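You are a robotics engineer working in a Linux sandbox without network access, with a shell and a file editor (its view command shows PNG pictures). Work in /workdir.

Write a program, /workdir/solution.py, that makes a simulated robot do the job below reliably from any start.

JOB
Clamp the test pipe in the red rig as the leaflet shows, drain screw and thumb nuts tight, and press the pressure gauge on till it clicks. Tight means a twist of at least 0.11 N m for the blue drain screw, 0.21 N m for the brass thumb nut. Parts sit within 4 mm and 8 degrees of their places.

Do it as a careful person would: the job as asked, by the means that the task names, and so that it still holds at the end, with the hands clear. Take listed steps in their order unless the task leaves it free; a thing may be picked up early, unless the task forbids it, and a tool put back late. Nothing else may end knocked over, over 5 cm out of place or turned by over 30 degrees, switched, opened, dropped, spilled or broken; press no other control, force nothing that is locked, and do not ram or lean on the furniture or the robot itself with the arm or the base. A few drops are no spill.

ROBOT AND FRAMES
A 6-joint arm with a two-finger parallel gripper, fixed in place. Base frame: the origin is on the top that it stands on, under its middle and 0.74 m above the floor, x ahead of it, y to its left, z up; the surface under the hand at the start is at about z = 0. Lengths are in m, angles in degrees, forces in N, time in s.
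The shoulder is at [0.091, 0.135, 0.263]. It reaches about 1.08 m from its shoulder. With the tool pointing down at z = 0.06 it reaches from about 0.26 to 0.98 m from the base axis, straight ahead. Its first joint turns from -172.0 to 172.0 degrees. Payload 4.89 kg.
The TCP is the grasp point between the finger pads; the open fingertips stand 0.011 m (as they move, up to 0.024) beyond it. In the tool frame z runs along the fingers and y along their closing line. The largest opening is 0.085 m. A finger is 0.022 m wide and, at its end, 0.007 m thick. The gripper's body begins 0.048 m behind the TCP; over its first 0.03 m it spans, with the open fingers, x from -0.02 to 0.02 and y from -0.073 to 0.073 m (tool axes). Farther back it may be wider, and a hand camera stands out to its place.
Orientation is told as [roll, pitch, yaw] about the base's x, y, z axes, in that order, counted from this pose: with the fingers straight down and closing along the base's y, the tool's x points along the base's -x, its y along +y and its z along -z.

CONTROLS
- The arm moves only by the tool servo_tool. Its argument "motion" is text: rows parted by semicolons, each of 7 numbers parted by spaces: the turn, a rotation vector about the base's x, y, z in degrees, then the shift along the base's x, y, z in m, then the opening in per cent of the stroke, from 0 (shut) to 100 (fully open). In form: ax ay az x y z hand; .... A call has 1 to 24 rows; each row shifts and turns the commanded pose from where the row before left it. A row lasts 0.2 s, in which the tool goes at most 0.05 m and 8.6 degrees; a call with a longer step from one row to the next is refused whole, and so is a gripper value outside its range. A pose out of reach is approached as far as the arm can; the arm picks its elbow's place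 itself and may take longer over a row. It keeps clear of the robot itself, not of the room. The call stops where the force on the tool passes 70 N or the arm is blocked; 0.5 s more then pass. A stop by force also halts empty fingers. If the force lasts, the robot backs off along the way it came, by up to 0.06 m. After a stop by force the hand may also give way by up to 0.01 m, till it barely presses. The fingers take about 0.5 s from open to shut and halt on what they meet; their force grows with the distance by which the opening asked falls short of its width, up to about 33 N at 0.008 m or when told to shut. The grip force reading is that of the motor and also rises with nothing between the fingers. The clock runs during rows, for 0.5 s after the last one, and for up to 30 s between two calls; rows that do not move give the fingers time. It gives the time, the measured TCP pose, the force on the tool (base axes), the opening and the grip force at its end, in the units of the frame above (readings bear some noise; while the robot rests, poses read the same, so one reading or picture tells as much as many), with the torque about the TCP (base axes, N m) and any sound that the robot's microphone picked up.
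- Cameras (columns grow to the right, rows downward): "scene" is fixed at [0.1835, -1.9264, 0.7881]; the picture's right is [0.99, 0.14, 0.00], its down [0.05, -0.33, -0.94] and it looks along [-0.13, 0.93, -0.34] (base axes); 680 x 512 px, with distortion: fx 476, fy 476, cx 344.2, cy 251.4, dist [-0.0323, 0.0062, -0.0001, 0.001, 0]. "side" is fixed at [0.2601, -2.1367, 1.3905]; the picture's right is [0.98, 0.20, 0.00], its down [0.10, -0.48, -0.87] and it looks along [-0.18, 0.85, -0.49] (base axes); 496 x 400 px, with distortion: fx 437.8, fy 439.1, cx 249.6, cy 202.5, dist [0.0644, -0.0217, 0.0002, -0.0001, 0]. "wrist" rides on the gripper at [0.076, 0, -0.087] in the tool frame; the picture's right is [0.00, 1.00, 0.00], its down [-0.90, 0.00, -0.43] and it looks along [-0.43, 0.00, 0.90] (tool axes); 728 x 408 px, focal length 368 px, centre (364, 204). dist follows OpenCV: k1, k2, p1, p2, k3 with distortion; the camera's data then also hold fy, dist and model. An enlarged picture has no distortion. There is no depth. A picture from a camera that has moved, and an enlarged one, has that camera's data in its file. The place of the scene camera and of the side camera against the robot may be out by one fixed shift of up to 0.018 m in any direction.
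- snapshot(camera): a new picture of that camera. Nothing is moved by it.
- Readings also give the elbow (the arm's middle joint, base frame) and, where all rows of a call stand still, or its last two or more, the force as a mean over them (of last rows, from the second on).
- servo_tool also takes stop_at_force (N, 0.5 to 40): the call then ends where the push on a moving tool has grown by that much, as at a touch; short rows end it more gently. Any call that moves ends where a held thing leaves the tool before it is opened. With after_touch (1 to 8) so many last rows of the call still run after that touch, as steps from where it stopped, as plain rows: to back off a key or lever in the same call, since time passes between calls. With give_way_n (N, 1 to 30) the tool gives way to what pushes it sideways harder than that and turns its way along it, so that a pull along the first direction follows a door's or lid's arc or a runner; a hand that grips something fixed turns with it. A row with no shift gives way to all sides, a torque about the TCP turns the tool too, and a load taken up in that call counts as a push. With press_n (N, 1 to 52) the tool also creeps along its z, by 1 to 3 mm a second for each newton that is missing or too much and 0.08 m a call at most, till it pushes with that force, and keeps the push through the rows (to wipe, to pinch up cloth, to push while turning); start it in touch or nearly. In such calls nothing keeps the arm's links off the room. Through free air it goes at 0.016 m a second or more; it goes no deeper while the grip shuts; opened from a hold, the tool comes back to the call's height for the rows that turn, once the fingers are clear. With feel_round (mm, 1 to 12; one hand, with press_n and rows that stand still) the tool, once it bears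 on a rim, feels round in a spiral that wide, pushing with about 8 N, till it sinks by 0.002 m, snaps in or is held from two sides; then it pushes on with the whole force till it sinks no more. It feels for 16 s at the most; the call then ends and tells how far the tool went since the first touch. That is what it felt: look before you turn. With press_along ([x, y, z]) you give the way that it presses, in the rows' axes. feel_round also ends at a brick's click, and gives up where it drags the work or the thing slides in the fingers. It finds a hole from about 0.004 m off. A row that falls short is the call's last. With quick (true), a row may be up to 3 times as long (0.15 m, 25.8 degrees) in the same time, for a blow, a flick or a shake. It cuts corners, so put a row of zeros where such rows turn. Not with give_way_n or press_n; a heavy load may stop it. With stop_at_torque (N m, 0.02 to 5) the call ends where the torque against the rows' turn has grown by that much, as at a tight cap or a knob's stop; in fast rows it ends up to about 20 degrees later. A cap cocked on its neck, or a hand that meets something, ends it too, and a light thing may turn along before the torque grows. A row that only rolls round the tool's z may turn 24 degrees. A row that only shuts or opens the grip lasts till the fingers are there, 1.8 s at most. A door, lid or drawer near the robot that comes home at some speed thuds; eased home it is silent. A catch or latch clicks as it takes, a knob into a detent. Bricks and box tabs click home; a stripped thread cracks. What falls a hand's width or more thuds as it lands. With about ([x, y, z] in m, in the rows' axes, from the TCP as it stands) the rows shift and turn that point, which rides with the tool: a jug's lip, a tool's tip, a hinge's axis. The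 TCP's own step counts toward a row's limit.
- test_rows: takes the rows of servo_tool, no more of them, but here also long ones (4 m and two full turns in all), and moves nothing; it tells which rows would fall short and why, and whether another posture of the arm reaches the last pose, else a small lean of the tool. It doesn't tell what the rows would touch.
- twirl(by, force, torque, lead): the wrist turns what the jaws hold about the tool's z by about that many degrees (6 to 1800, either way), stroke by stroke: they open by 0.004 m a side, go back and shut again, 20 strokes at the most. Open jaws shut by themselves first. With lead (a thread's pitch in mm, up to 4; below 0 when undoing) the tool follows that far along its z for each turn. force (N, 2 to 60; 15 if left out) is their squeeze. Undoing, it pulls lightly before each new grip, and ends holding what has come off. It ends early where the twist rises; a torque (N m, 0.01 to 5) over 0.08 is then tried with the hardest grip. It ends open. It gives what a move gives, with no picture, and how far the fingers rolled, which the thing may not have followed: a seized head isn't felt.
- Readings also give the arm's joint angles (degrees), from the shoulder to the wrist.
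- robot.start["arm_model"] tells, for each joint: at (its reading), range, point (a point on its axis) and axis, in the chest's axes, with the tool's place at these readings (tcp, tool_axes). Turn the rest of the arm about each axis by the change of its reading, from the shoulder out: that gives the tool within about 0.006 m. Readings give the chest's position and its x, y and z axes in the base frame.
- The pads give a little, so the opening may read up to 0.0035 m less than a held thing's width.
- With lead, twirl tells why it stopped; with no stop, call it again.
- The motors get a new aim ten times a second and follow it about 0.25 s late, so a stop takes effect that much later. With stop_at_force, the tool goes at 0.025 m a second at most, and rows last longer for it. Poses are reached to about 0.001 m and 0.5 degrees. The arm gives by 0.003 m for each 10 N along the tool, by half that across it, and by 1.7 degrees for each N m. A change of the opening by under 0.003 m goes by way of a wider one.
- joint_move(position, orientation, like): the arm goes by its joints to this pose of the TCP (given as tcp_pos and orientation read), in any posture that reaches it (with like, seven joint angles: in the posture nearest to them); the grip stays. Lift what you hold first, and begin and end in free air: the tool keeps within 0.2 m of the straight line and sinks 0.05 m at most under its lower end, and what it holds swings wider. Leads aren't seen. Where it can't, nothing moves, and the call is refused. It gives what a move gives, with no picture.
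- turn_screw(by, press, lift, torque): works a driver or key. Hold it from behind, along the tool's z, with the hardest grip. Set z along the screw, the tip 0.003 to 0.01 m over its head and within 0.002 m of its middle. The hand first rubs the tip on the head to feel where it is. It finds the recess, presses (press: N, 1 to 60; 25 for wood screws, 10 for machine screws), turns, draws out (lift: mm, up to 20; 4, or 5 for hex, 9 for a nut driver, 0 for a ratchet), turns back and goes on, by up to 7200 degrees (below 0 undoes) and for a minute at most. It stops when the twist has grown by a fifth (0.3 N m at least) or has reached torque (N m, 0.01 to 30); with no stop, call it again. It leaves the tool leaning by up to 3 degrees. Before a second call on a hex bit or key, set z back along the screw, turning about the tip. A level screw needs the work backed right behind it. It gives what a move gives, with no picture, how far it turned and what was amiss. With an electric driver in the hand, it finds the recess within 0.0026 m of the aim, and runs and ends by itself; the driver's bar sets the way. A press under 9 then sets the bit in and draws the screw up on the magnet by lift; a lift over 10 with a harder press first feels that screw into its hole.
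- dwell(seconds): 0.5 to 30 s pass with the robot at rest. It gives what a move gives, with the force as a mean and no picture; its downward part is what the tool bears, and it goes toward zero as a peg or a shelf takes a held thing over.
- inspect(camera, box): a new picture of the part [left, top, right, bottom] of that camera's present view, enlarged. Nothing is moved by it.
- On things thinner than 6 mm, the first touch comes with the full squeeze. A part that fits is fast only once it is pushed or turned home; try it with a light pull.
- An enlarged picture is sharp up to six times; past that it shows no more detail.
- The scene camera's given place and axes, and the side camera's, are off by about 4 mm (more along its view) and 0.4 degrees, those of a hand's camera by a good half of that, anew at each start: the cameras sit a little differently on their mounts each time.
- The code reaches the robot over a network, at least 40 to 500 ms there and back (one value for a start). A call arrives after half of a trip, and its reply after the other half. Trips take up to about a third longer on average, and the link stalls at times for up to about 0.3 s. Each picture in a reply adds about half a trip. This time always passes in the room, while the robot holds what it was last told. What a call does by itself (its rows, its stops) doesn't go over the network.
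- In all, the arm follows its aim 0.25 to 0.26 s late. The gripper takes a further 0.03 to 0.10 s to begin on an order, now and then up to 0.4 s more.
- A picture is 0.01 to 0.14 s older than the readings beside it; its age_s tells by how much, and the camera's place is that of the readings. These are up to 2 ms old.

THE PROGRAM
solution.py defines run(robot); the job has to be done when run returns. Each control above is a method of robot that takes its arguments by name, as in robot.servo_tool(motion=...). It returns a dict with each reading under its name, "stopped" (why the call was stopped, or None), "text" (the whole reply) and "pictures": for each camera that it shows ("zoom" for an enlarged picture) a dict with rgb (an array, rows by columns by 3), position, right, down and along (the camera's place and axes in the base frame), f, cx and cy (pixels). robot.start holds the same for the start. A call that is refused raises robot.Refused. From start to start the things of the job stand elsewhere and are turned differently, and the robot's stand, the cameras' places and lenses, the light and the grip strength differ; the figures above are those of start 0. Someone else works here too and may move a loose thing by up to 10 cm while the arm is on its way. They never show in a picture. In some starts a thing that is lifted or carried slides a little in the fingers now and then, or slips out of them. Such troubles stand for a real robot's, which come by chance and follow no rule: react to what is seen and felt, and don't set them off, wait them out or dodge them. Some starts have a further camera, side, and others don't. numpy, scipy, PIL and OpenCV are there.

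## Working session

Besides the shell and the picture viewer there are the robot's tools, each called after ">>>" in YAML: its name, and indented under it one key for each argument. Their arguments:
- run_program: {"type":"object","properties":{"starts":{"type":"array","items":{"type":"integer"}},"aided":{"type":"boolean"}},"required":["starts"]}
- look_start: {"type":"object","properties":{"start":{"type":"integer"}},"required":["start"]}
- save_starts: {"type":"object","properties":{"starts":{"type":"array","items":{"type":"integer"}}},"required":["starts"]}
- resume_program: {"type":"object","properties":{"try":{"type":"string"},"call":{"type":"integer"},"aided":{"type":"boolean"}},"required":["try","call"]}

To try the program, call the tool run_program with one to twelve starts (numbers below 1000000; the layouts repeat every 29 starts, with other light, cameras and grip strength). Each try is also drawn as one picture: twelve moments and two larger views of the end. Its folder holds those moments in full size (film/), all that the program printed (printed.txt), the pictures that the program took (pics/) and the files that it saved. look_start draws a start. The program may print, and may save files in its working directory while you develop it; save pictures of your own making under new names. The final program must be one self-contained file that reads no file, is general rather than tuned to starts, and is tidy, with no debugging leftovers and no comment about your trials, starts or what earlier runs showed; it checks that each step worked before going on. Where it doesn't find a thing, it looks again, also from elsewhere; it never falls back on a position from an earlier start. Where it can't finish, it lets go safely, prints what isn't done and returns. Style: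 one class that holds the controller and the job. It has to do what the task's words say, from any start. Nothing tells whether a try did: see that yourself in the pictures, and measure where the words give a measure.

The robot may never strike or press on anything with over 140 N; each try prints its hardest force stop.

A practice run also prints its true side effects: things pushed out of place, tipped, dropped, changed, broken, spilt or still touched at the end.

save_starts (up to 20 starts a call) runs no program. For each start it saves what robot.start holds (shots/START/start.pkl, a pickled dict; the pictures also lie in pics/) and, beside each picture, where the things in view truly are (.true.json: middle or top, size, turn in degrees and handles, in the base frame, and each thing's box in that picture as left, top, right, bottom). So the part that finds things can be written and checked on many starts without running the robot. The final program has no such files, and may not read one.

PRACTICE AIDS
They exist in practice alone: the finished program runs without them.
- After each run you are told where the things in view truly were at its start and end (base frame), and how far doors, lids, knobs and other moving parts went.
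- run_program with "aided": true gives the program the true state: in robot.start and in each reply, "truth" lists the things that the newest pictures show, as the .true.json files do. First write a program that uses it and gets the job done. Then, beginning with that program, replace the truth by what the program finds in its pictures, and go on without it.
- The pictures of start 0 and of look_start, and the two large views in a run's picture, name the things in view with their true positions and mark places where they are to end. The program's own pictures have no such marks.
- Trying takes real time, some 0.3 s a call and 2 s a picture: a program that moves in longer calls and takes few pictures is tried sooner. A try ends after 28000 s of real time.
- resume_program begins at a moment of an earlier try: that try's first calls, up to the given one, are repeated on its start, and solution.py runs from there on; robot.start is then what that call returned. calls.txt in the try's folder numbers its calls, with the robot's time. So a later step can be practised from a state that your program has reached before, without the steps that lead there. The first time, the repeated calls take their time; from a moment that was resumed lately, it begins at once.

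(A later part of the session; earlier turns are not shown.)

```bash
cd /workdir; mkdir -p view; cat > /tmp/m.py <<'E'
import pickle,json,glob
import numpy as np
from PIL import Image, ImageDraw
for cam,(w,h) in (('wrist',(546,306)),('scene',(510,384))):
  for part in range(0,29,12):
    S=list(range(part,min(29,part+12)))
    M=Image.new('RGB',(w*3,h*4))
    for i,s in enumerate(S):
        d=pickle.load(open(f'shots/{s}/start.pkl','rb'))
        im=Image.fromarray(d['pictures'][cam]['rgb']).resize((w,h))
        ImageDraw.Draw(im).text((3,3),str(s),fill=(255,255,0))
        M.paste(im,((i%3)*w,(i//3)*h))
    M.save(f'view/{cam}_{part}.jpg',quality=90)
E
python3 /tmp/m.py; python3 -c "
import pickle
d=pickle.load(open('shots/3/start.pkl','rb'))
for k,v in d['pictures'].items(): print(k,{a:(b.shape if a=='rgb' else b) for a,b in v.items()})"
```

```text
scene {'position': array([ 1.277 , -0.7863,  0.7245]), 'right': array([0.373 , 0.9278, 0.    ]), 'down': array([ 0.4499, -0.1809, -0.8746]), 'along': array([-0.8115,  0.3263, -0.4849]), 'f': 470.2, 'cx': 344.2, 'cy': 251.4, 'fy': 470.2, 'dist': array([-0.0323,  0.0062, -0.0001,  0.001 ,  0.    ]), 'model': 'radial', 'age_s': 0.042, 'rgb': (512, 680, 3)}
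wrist {'position': array([0.3924, 0.1267, 0.4614]), 'right': array([ 1.0e-04,  1.0e+00, -1.1e-03]), 'down': array([9.020e-01, 4.000e-04, 4.317e-01]), 'along': array([ 0.4317, -0.0011, -0.902 ]), 'f': 367.9, 'cx': 364.0, 'cy': 204.0, 'age_s': 0.039, 'rgb': (408, 728, 3)}
side {'position': array([ 0.9278, -1.5624,  0.9704]), 'right': array([0.7267, 0.6869, 0.    ]), 'down': array([ 0.3395, -0.3592, -0.8693]), 'along': array([-0.5972,  0.6318, -0.4942]), 'f': 245.0, 'cx': 249.6, 'cy': 202.5, 'fy': 245.7, 'dist': array([ 0.0644, -0.0217,  0.0002, -0.0001,  0.    ]), 'model': 'radial', 'age_s': 0.022, 'rgb': (400, 496, 3)}
```

View /workdir/view/wrist_0.jpg

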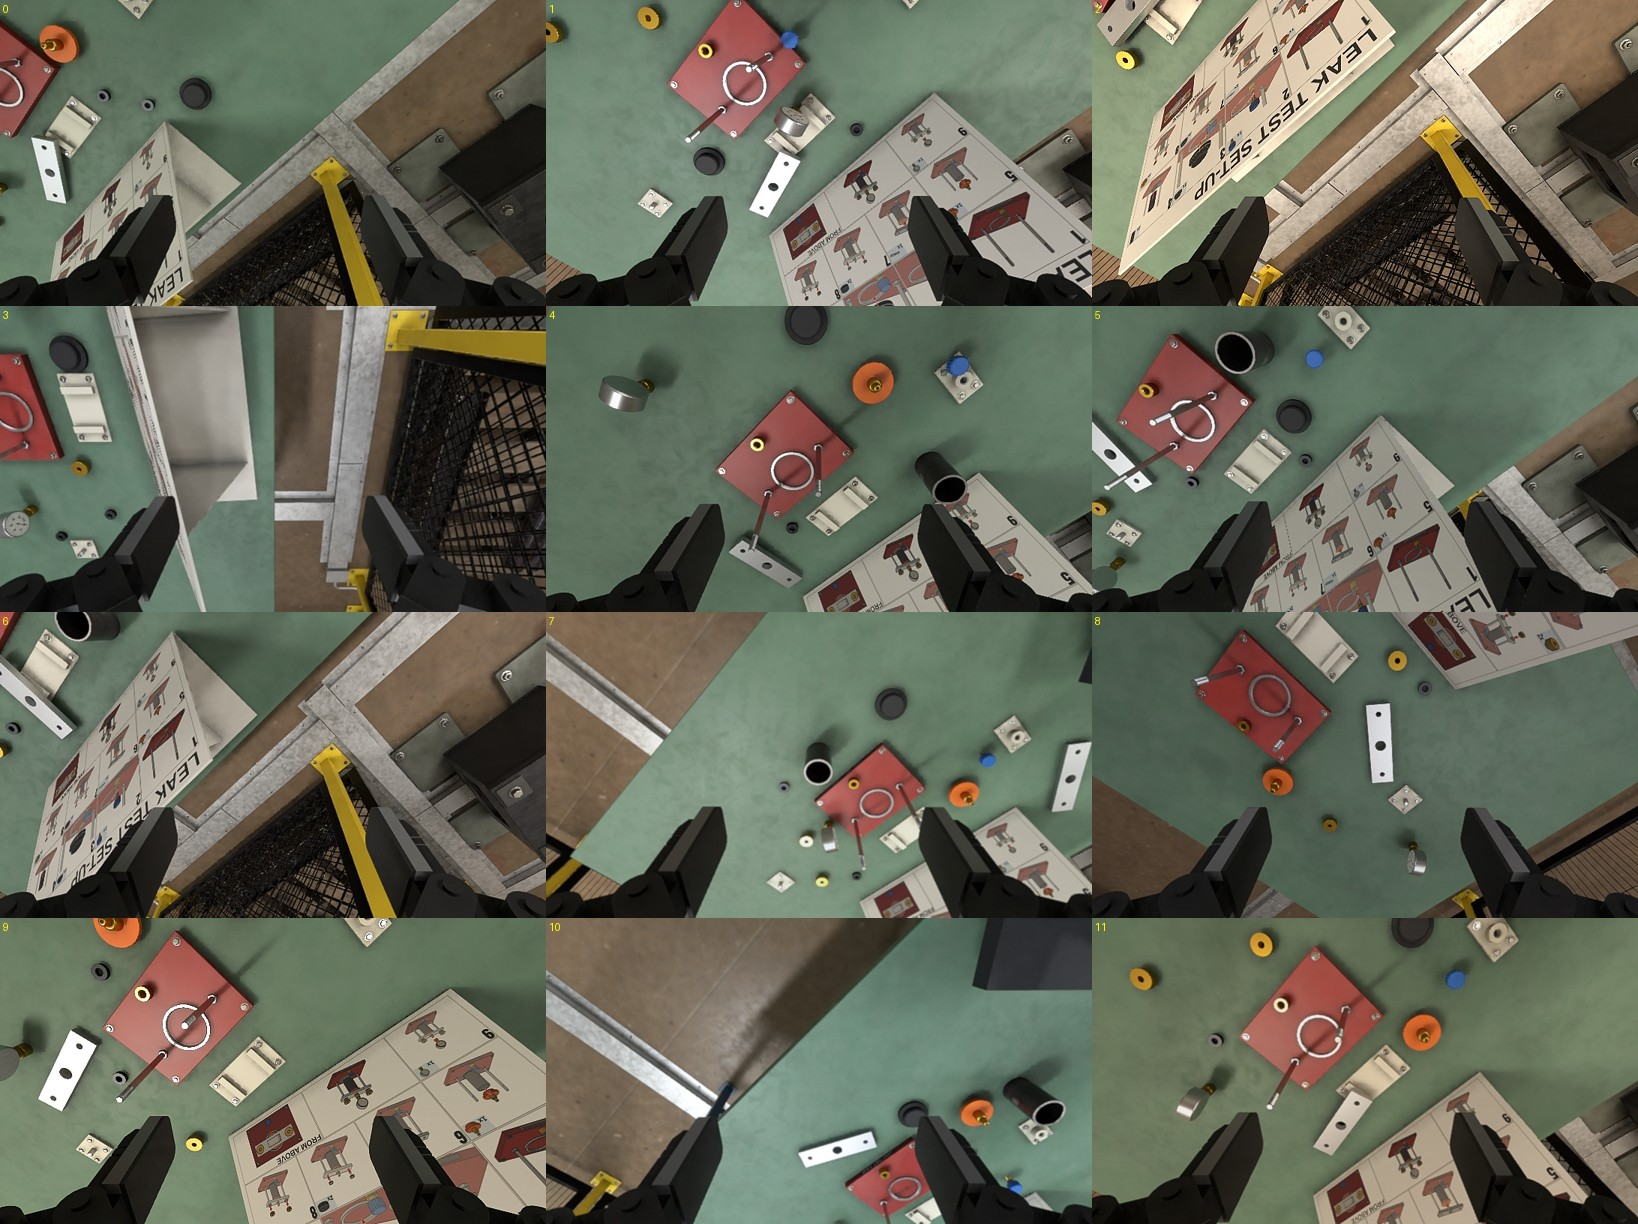

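View /workdir/view/scene_0.jpg

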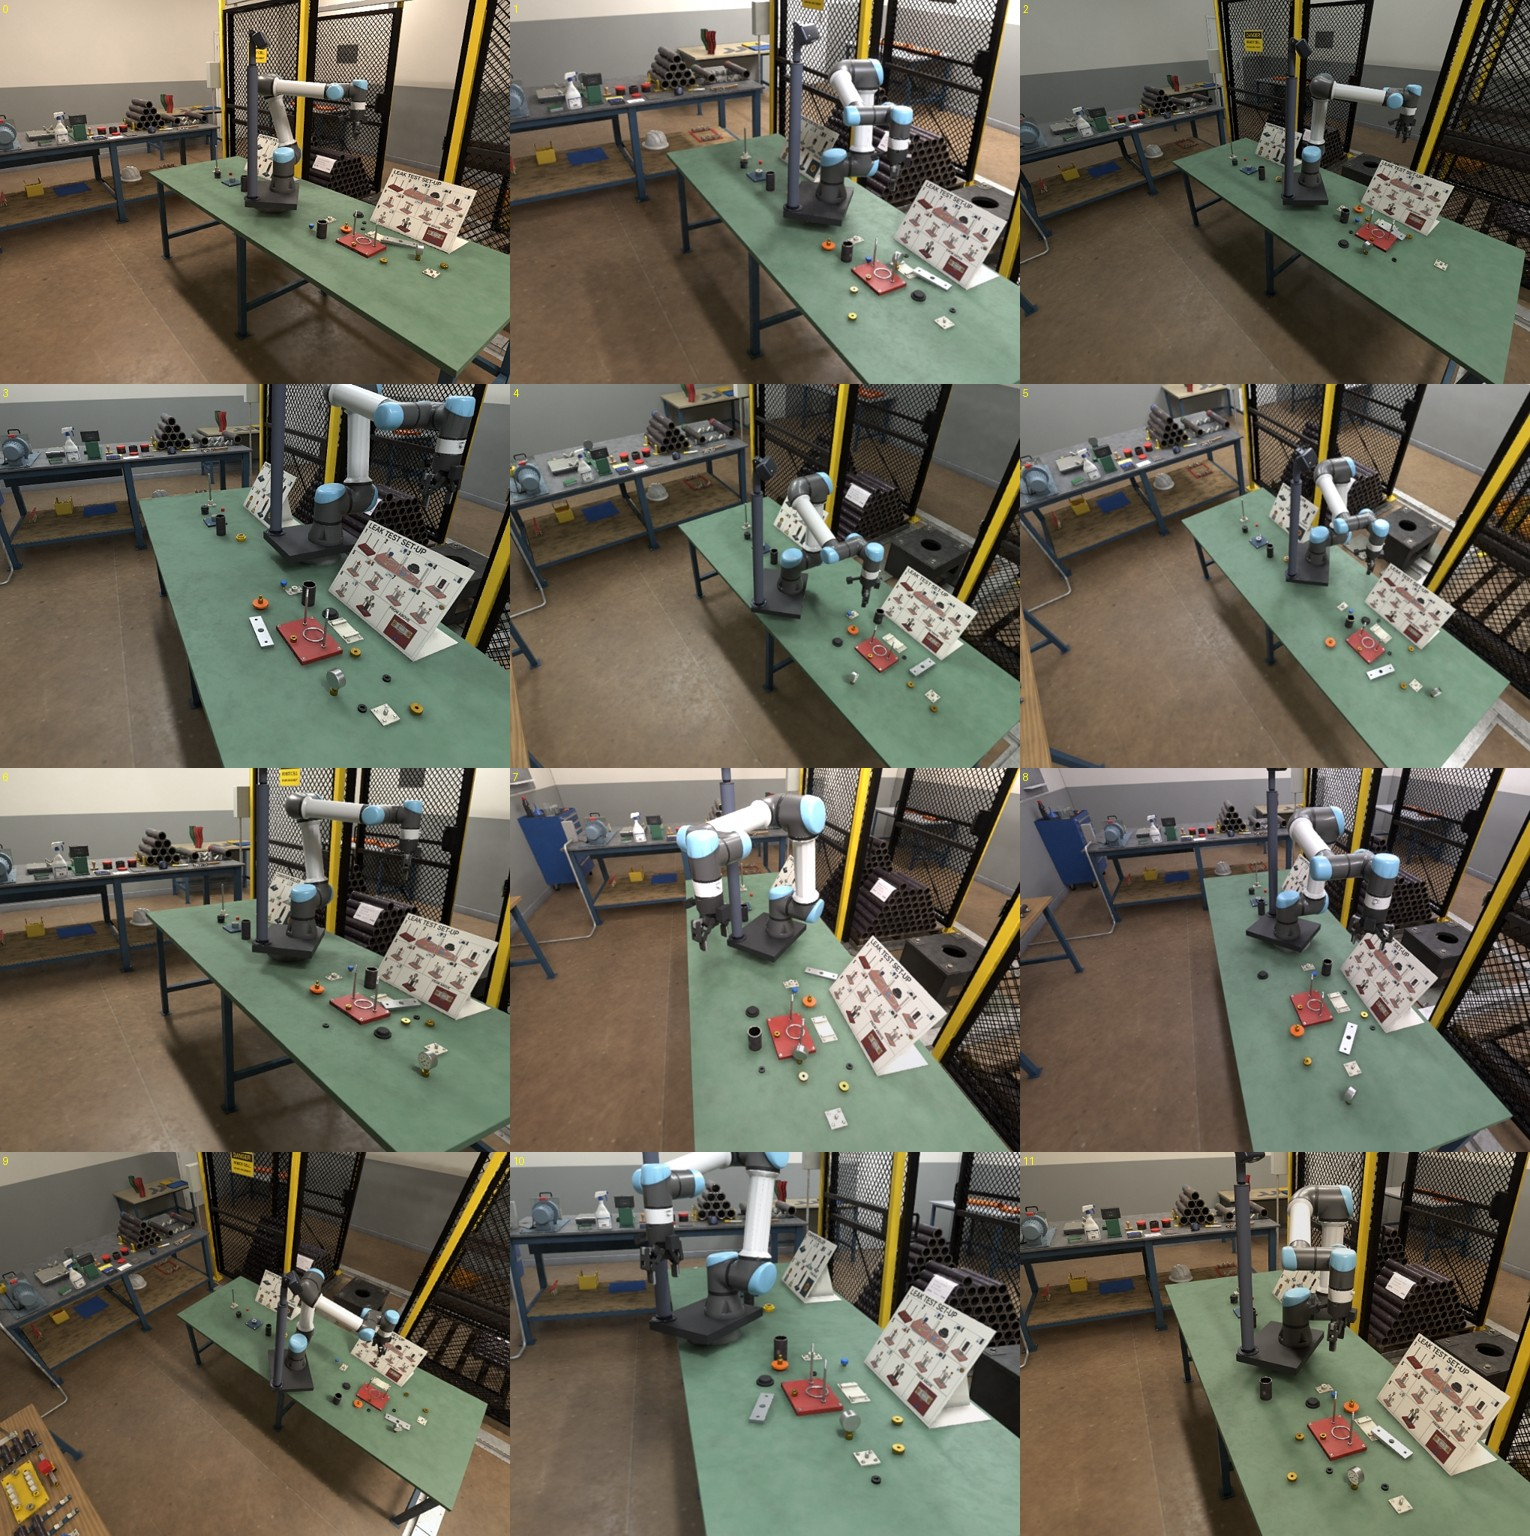

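```bash
cd /workdir; mkdir -p dev; cat > dev/base.py <<'E'
import numpy as np, cv2, pickle, json
from scipy.spatial.transform import Rotation as Rot
from PIL import Image
R0=np.diag([-1.,1.,-1.])
def Rof(o): return Rot.from_euler('xyz',o,degrees=True).as_matrix()@R0
def Rz(a): return Rot.from_euler('z',a,degrees=True).as_matrix()
def pose(yaw,pitch=0): return Rz(yaw)@Rot.from_euler('y',pitch,degrees=True).as_matrix()@R0
CAM=np.array([0.076,0,-0.087]); ALONG=np.array([-0.43,0,0.903])
class Arm:
    def __init__(s,robot):
        s.r=robot; s.take(robot.start); s.hand=100; s.n=0
    def take(s,d):
        s.d=d; s.p=np.array(d['tcp_pos']); s.R=Rof(d['orientation']); return d
    def go(s,p,R=None,hand=None,step=0.045,tail=0,**kw):
        R=s.R if R is None else R
        if hand is not None: s.hand=hand
        dp=np.array(p)-s.p; rv=Rot.from_matrix(R@s.R.T).as_rotvec(degrees=True)
        n=max(1,int(np.ceil(max(np.linalg.norm(dp)/step,np.linalg.norm(rv)/8.3))))
        rows=[' '.join('%.5f'%v for v in [*(rv/n),*(dp/n),s.hand])]*n+['0 0 0 0 0 0 %.1f'%s.hand]*tail
        for i in range(0,len(rows),24):
            d=s.take(s.r.servo_tool(motion=';'.join(rows[i:i+24]),**kw))
        return d
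    def snap(s,name,cam='wrist',box=None):
        d=s.r.snapshot(camera=cam) if box is None else s.r.inspect(camera=cam,box=box)
        pic=list(d['pictures'].values())[0]
        pickle.dump(dict(pic=pic,p=s.p,R=s.R,truth=d.get('truth')),open(name+'.pkl','wb'))
        Image.fromarray(pic['rgb']).save(name+'.png'); return pic
    def lookat(s,t,dist,yaw,pitch):
        R=pose(yaw,pitch); c=np.array(t)-dist*(R@ALONG); return s.go(c-R@CAM,R)
E
cat dev/base.py > solution.py; cat >> solution.py <<'E'
def run(robot):
    a=Arm(robot)
    print(robot.start['truth'])
    d=a.go([0.5,-0.2,0.42],pose(90))
    print(d['text'], list(d), list(d['pictures']))
    d=a.lookat([0.5,-0.05,0.13],0.36,90,-28)
    print(d['text'])
    a.snap('leaf')
    for i,(x,y) in enumerate([(x,y) for y in (40,190) for x in (130,290,450)]):
        a.snap('leafz%d'%i,box=[x-10,y-10,x+180,y+170])
    a.go([0.55,-0.3,0.35],pose(90))
    a.lookat([0.55,-0.3,0.0],0.33,90,20); a.snap('rig')
    a.lookat([0.55,-0.3,0.05],0.33,90,-25); a.snap('rig2')
E
```

```text
(no output)
```

>>> run_program:
  starts: [3]
  aided: true

```text
start 3: the program ran to its end; ended at 18 s after 14 calls; force stops 0; side effects: none; picture: runs/003_start3/film.png
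truly, at the start (base frame, m): black seal middle [0.432, -0.194, 0.01], turned -109.0 degrees; test pipe middle [0.337, -0.229, 0.04], turned -156.0 degrees; orange plug middle [0.297, -0.398, 0.026], turned -106.0 degrees; clamp bar middle [0.431, -0.451, 0.006], turned 174.0 degrees; black washer middle [0.741, -0.209, 0.004], turned -132.0 degrees; black washer middle [0.799, -0.33, 0.004], turned -102.0 degrees; blue drain screw middle [0.215, -0.269, 0.017], turned 125.0 degrees; brass thumb nut middle [0.629, -0.232, 0.008], turned -2.0 degrees; brass thumb nut middle [0.855, -0.214, 0.008], turned 29.0 degrees; pressure gauge middle [0.728, -0.367, 0.039], turned -171.0 degrees; leaflet middle [0.501, -0.014, 0.133], turned 3.0 degrees
truly, at the end (base frame, m): black seal middle [0.432, -0.194, 0.01], turned -109.0 degrees; test pipe middle [0.337, -0.229, 0.04], turned -156.0 degrees; orange plug middle [0.297, -0.398, 0.026], turned -106.0 degrees; clamp bar middle [0.431, -0.451, 0.006], turned 174.0 degrees; black washer middle [0.741, -0.209, 0.004], turned -132.0 degrees; black washer middle [0.799, -0.33, 0.004], turned -102.0 degrees; blue drain screw middle [0.215, -0.269, 0.017], turned 125.0 degrees; brass thumb nut middle [0.629, -0.232, 0.008], turned -2.0 degrees; brass thumb nut middle [0.855, -0.214, 0.008], turned 29.0 degrees; pressure gauge middle [0.728, -0.367, 0.039], turned -171.0 degrees; leaflet middle [0.501, -0.014, 0.133], turned 3.0 degrees
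ipe', 'centre': [0.337, -0.229, 0.04], 'size': [0.048, 0.048, 0.08], 'yaw': -156.0, 'tilt': 0, 'foot_top_z': [0.0, 0.08]}, {'name': 'orange plug', 'centre': [0.297, -0.398, 0.026], 'size': [0.056, 0.056, 0.052], 'yaw': -106.0, 'tilt': 0, 'foot_top_z': [0.0, 0.052]}, {'name': 'clamp bar', 'centre': [0.431, -0.451, 0.006], 'size': [0.15, 0.04, 0.012], 'yaw': 174.0, 'tilt': 0, 'foot_top_z': [0.0, 0.012]}, {'name': 'black washer', 'centre': [0.741, -0.209, 0.004], 'size': [0.022, 0.022, 0.008], 'yaw': -132.0, 'tilt': 0, 'foot_top_z': [0.0, 0.008]}, {'name': 'black washer', 'centre': [0.799, -0.33, 0.004], 'size': [0.022, 0.022, 0.008], 'yaw': -102.0, 'tilt': 0, 'foot_top_z': [0.0, 0.008]}, {'name': 'blue drain screw', 'centre': [0.215, -0.269, 0.017], 'size': [0.025, 0.025, 0.033], 'yaw': 125.0, 'tilt': 0, 'foot_top_z': [0.0, 0.033]}, {'name': 'brass thumb nut', 'centre': [0.629, -0.232, 0.008], 'size': [0.03, 0.03, 0.016], 'yaw': -2.0, 'tilt': 0, 'foot_top_z': [0.0, 0.016]}, {'name': 'brass thumb nut', 'centre': [0.855, -0.214, 0.008], 'size': [0.03, 0.03, 0.016], 'yaw': 29.0, 'tilt': 0, 'foot_top_z': [0.0, 0.016]}, {'name': 'pressure gauge', 'centre': [0.728, -0.367, 0.039], 'size': [0.05, 0.024, 0.077], 'yaw': -171.0, 'tilt': 0, 'foot_top_z': [0.0, 0.077]}, {'name': 'leaflet', 'centre': [0.501, -0.014, 0.133], 'size': [0.42, 0.193, 0.265], 'yaw': 3.0, 'tilt': 0, 'foot_top_z': [0.0, 0.265]}]
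t: 3.7
tcp_pos: [0.5014, -0.2007, 0.4194]
orientation: [-0.2, 0.3, 90.0]
force: [-0.4, -0.4, 0.0]
wrist_torque: [-0.01, 0.03, 0.01]
grip_width: 0.0855
gripper_force: 0.3
joint angles: [-40.4, -3.5, 0.0, 97.4, 94.2, 90.1, -130.4]
elbow: [0.0469, 0.0219, 0.6868]
joints allow a turn about the tool's z of: [300.0, -40.0]
chest position: [-0.0001, -0.0, 0.263]
chest axes: [[1.0, 0.0, 0.0], [0.0, 1.0, 0.0], [0.0, 0.0, 1.0]] ['stopped', 'text', 't', 'tcp_pos', 'orientation', 'force', 'wrist_torque', 'grip_width', 'gripper_force', 'joint angles', 'elbow', "joints allow a turn about the tool's z of", 'chest position', 'chest axes', 'truth', 'pictures'] []
t: 5.5
tcp_pos: [0.4982, -0.2286, 0.3028]
orientation: [0.1, -28.0, 90.2]
force: [-0.2, 0.4, 0.8]
wrist_torque: [0.02, 0.01, 0.02]
grip_width: 0.0855
gripper_force: 0.1
joint angles: [-51.9, 10.4, 0.0, 98.3, 85.9, 73.3, -145.5]
elbow: [0.1122, -0.0577, 0.6819]
joints allow a turn about the tool's z of: [320.0, -30.0]
chest position: [-0.0001, -0.0001, 0.263]
chest axes: [[1.0, -0.0001, 0.0], [0.0001, 1.0, 0.0], [0.0, 0.0, 1.0]]
```

```bash
cd /workdir; ls -R runs/003_start3; cat runs/003_start3/calls.txt
```

```text
runs/003_start3:
calls.txt
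film
film.png
leaf.pkl
leaf.png
leafz0.pkl
leafz0.png
leafz1.pkl
leafz1.png
leafz2.pkl
leafz2.png
leafz3.pkl
leafz3.png
leafz4.pkl
leafz4.png
leafz5.pkl
leafz5.png
pics
printed.txt
rig.pkl
rig.png
rig2.pkl
rig2.png
solution.py

runs/003_start3/film:
00_0s.png
01_0s.png
02_6s.png
03_6s.png
04_6s.png
05_6s.png
06_13s.png
07_13s.png
08_13s.png
09_13s.png
10_18s.png
11_18s.png

runs/003_start3/pics:
000_scene.json
000_scene.png
000_side.json
000_side.png
000_wrist.json
000_wrist.png
004_wrist.json
004_wrist.png
005_zoom.json
005_zoom.png
006_zoom.json
006_zoom.png
007_zoom.json
007_zoom.png
008_zoom.json
008_zoom.png
009_zoom.json
009_zoom.png
010_zoom.json
010_zoom.png
014_wrist.json
014_wrist.png
016_wrist.json
016_wrist.png
1 3.7 s servo_tool
2 5.5 s servo_tool
3 5.9 s snapshot
4 6.5 s inspect
5 7.2 s inspect
6 7.9 s inspect
7 8.5 s inspect
8 9.2 s inspect
9 9.9 s inspect
10 12.6 s servo_tool
11 14.1 s servo_tool
12 14.4 s snapshot
13 16.9 s servo_tool
14 17.2 s snapshot
```

View /workdir/runs/003_start3/leaf.png

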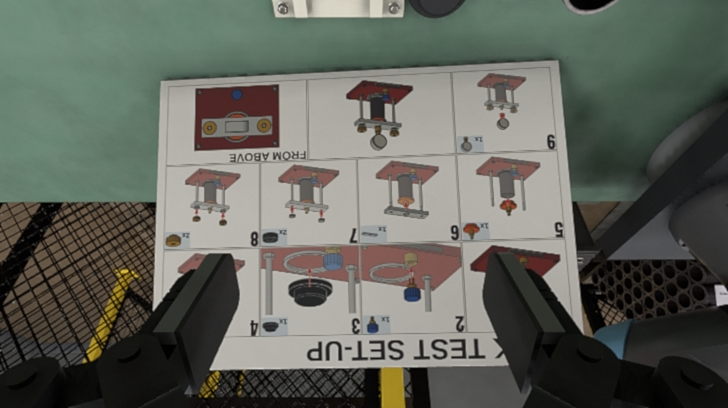

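```bash
cd /workdir/runs/003_start3; python3 -c "
from PIL import Image
ims=[Image.open(f'leafz{i}.png') for i in range(6)]
print(ims[0].size)
w,h=ims[0].size
M=Image.new('RGB',(3*w,2*h))
for i,im in enumerate(ims): M.paste(im,((i%3)*w,(i//3)*h))
M.rotate(180).save('/workdir/view/leaf.png')
"
```

```text
(728, 408)
```

View /workdir/view/leaf.png

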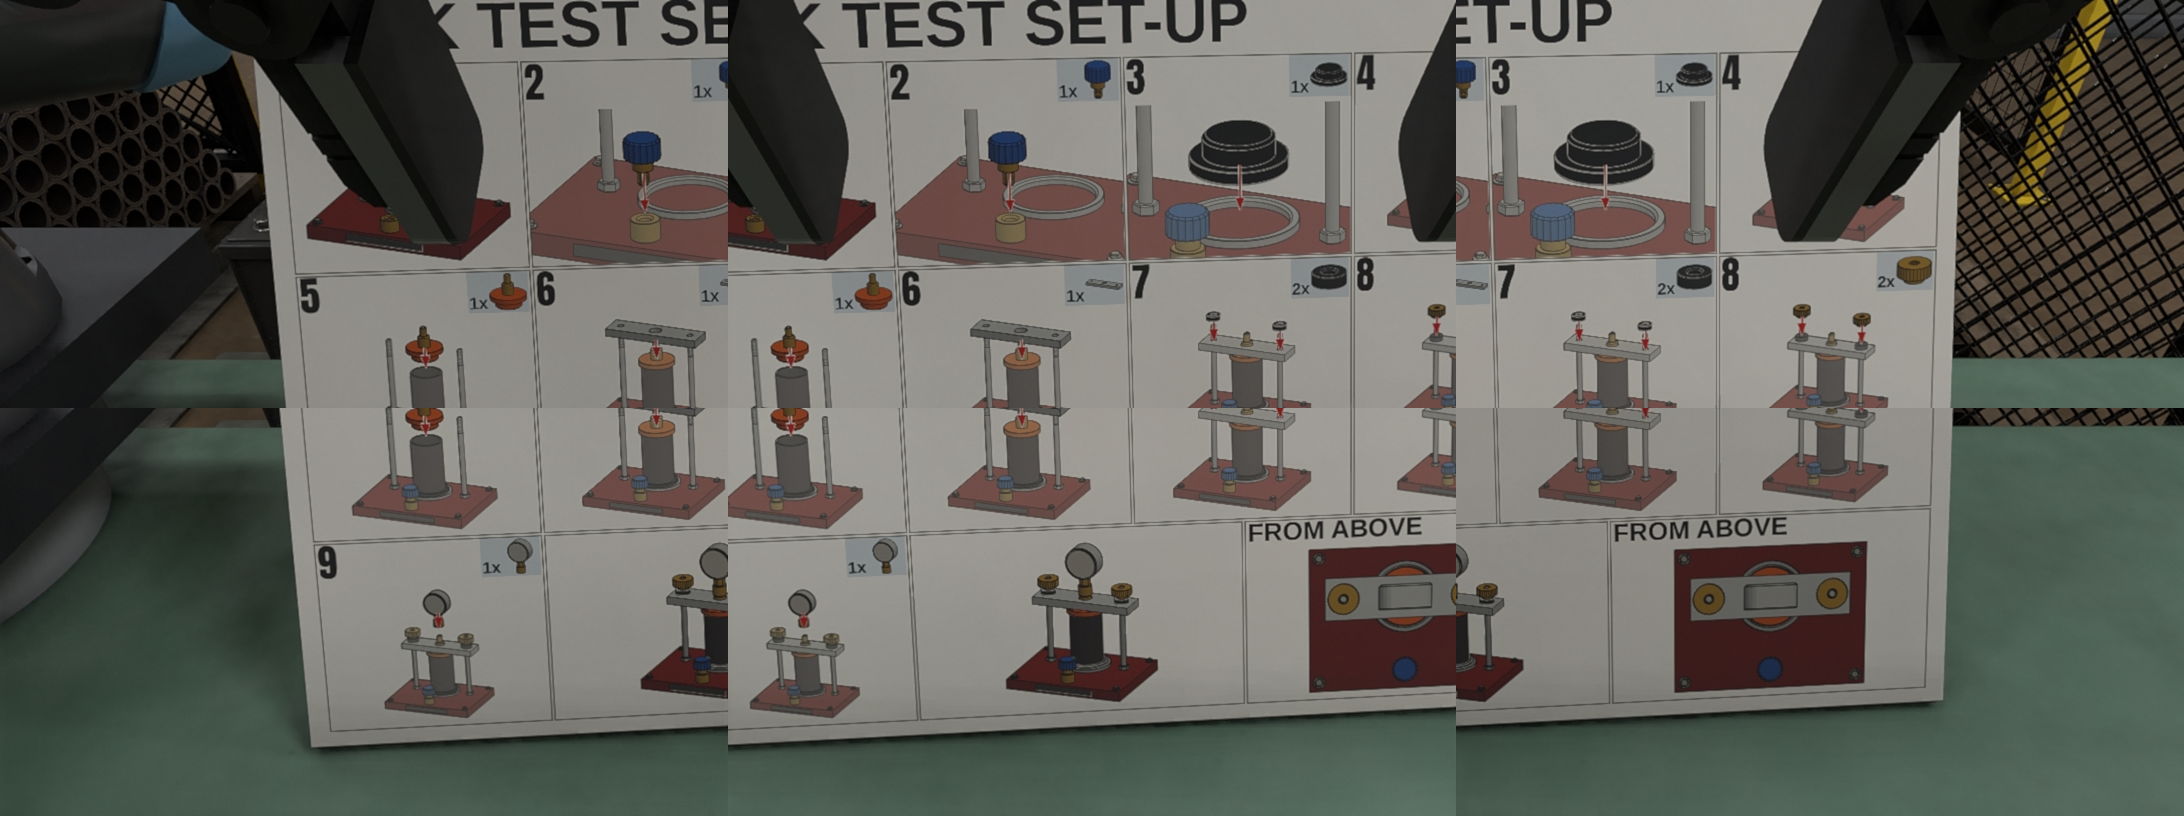

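View /workdir/runs/003_start3/rig.png

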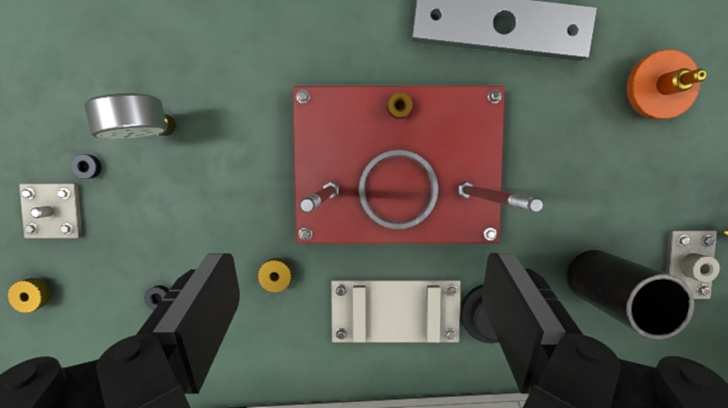

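View /workdir/runs/003_start3/rig2.png

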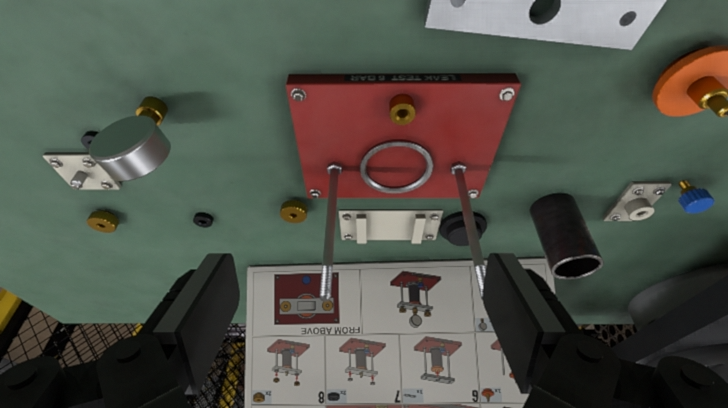

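>>> look_start:
  start: 3

```text
t: 0.0
tcp_pos: [0.4684, 0.1272, 0.3749]
orientation: [0.0, 0.0, 0.0]
force: [-0.6, -0.5, 0.0]
wrist_torque: [0.01, 0.0, 0.01]
grip_width: 0.0855
gripper_force: 0.1
joint angles: [-0.9, -10.9, 0.0, 110.2, 99.3, 90.0, -0.9]
elbow: [-0.0238, 0.0074, 0.6804]
chest position: [-0.0001, -0.0, 0.263]
chest axes: [[1.0, -0.0002, 0.0], [0.0002, 1.0, 0.0], [0.0, 0.0, 1.0]]
pictures: runs/004_start3/pics/000_scene.png, runs/004_start3/pics/000_wrist.png, runs/004_start3/pics/000_side.png
```

```bash
cd /workdir; cat >> dev/base.py <<'E'
    def cam(s):
        return s.p+s.R@CAM, s.R@np.array([0,1.,0]), s.R@np.array([-0.903,0,-0.43]), s.R@ALONG
    def zoomat(s,name,t,half):
        c,r,dn,al=s.cam(); v=np.array(t)-c; z=v@al
        u=364+368*(v@r)/z; w=204+368*(v@dn)/z; h=max(34,368*half/z)
        return s.snap(name,box=[int(u-h*728/408),int(w-h),int(u+h*728/408),int(w+h)])
E
cat dev/base.py > solution.py; cat >> solution.py <<'E'
def run(robot):
    a=Arm(robot)
    a.go([0.5,-0.2,0.42],pose(90))
    a.lookat([0.52,-0.07,0.06],0.25,90,-28)
    a.snap('leaf'); a.zoomat('leaf_fin',[0.50,-0.075,0.055],0.035)
    a.zoomat('leaf_9',[0.37,-0.075,0.055],0.035)
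    a.lookat([0.36,-0.02,0.19],0.30,90,-28); a.zoomat('leaf_1',[0.36,-0.02,0.19],0.05)
    a.lookat([0.64,-0.02,0.19],0.30,90,-28); a.zoomat('leaf_4',[0.64,-0.02,0.19],0.05)
    T=dict(seal=([0.432,-0.194,0.01],.03,45),pipe=([0.337,-0.229,0.04],.05,90),plug=([0.297,-0.398,0.026],.035,90),bar=([0.431,-0.451,0.006],.05,90),
      washer=([0.799,-0.33,0.004],.02,90),screw=([0.215,-0.269,0.017],.022,90),nut=([0.855,-0.214,0.008],.02,90),gauge=([0.728,-0.367,0.039],.045,90),
      boss=([0.52,-0.37,0.02],.03,90),ring=([0.52,-0.3,0.02],.05,90))
    for k,(t,h,yaw) in T.items():
        a.go([a.p[0],a.p[1],0.3]); a.go([t[0],t[1],0.3],pose(yaw,10))
        a.lookat(t,0.30,yaw,25.5); a.zoomat(k+'_top',t,h)
    for k,(t,h,yaw) in T.items():
        a.go([a.p[0],a.p[1],0.3]); a.go([t[0],t[1]-0.1,0.3],pose(yaw,-20))
        a.lookat(t,0.36,yaw,-40); a.zoomat(k+'_side',t,h)
    a.go([a.p[0],a.p[1],0.3])
    a.lookat([0.52,-0.3,0.1],0.36,90,-55); a.zoomat('rig_side',[0.52,-0.3,0.08],0.09); a.zoomat('stud_side',[0.575,-0.3,0.135],0.03);a.zoomat('stud2_side',[0.465,-0.3,0.135],0.03)
    a.zoomat('plate_side',[0.52,-0.37,0.02],0.03)
E
```

```text
(no output)
```

>>> run_program:
  starts: [3]

```text
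start 3: the program ran to its end; ended at 150 s after 95 calls; force stops 0; side effects: none; picture: runs/005_start3/film.png
truly, at the start (base frame, m): black seal middle [0.432, -0.194, 0.01], turned -109.0 degrees; test pipe middle [0.337, -0.229, 0.04], turned -156.0 degrees; orange plug middle [0.297, -0.398, 0.026], turned -106.0 degrees; clamp bar middle [0.431, -0.451, 0.006], turned 174.0 degrees; black washer middle [0.741, -0.209, 0.004], turned -132.0 degrees; black washer middle [0.799, -0.33, 0.004], turned -102.0 degrees; blue drain screw middle [0.215, -0.269, 0.017], turned 125.0 degrees; brass thumb nut middle [0.629, -0.232, 0.008], turned -2.0 degrees; brass thumb nut middle [0.855, -0.214, 0.008], turned 29.0 degrees; pressure gauge middle [0.728, -0.367, 0.039], turned -171.0 degrees; leaflet middle [0.501, -0.014, 0.133], turned 3.0 degrees
truly, at the end (base frame, m): black seal middle [0.432, -0.194, 0.01], turned -109.0 degrees; test pipe middle [0.337, -0.229, 0.04], turned -156.0 degrees; orange plug middle [0.297, -0.398, 0.026], turned -106.0 degrees; clamp bar middle [0.431, -0.451, 0.006], turned 174.0 degrees; black washer middle [0.741, -0.209, 0.004], turned -132.0 degrees; black washer middle [0.799, -0.33, 0.004], turned -102.0 degrees; blue drain screw middle [0.215, -0.269, 0.017], turned 125.0 degrees; brass thumb nut middle [0.629, -0.232, 0.008], turned -2.0 degrees; brass thumb nut middle [0.855, -0.214, 0.008], turned 29.0 degrees; pressure gauge middle [0.728, -0.367, 0.039], turned -171.0 degrees
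```

```bash
cd /workdir; cat > dev/mont.py <<'E'
import sys
from PIL import Image, ImageDraw
def mont(files,out,cols=3,rot=False,size=None,crop=None):
    ims=[Image.open(f).convert('RGB') for f in files]
    if crop: ims=[i.crop(crop) for i in ims]
    if size: ims=[i.resize(size,Image.LANCZOS) for i in ims]
    w=max(i.size[0] for i in ims);h=max(i.size[1] for i in ims)
    M=Image.new('RGB',(cols*w,h*((len(ims)+cols-1)//cols)))
    for i,(im,f) in enumerate(zip(ims,files)):
        if rot: im=im.rotate(180)
        ImageDraw.Draw(im).text((3,3),f.split('/')[-1],fill=(255,255,0))
        M.paste(im,((i%cols)*w,(i//cols)*h))
    M.save(out,quality=92)
if __name__=='__main__':
    mont(sys.argv[3:],sys.argv[1],int(sys.argv[2]))
E
cd runs/005_start3; python3 -c "
import sys; sys.path.insert(0,'/workdir/dev')
from mont import mont
K='seal pipe plug bar washer screw nut gauge boss ring'.split()
mont([k+'_top.png' for k in K],'/workdir/view/top.jpg',4,True,crop=(140,0,588,408))
mont([k+'_side.png' for k in K+['rig','stud','stud2','plate']],'/workdir/view/side.jpg',4,True,crop=(140,0,588,408))
mont(['leaf_fin.png','leaf_9.png','leaf_1.png','leaf_4.png'],'/workdir/view/leaf.jpg',2,True)
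"
```

```text
(no output)
```

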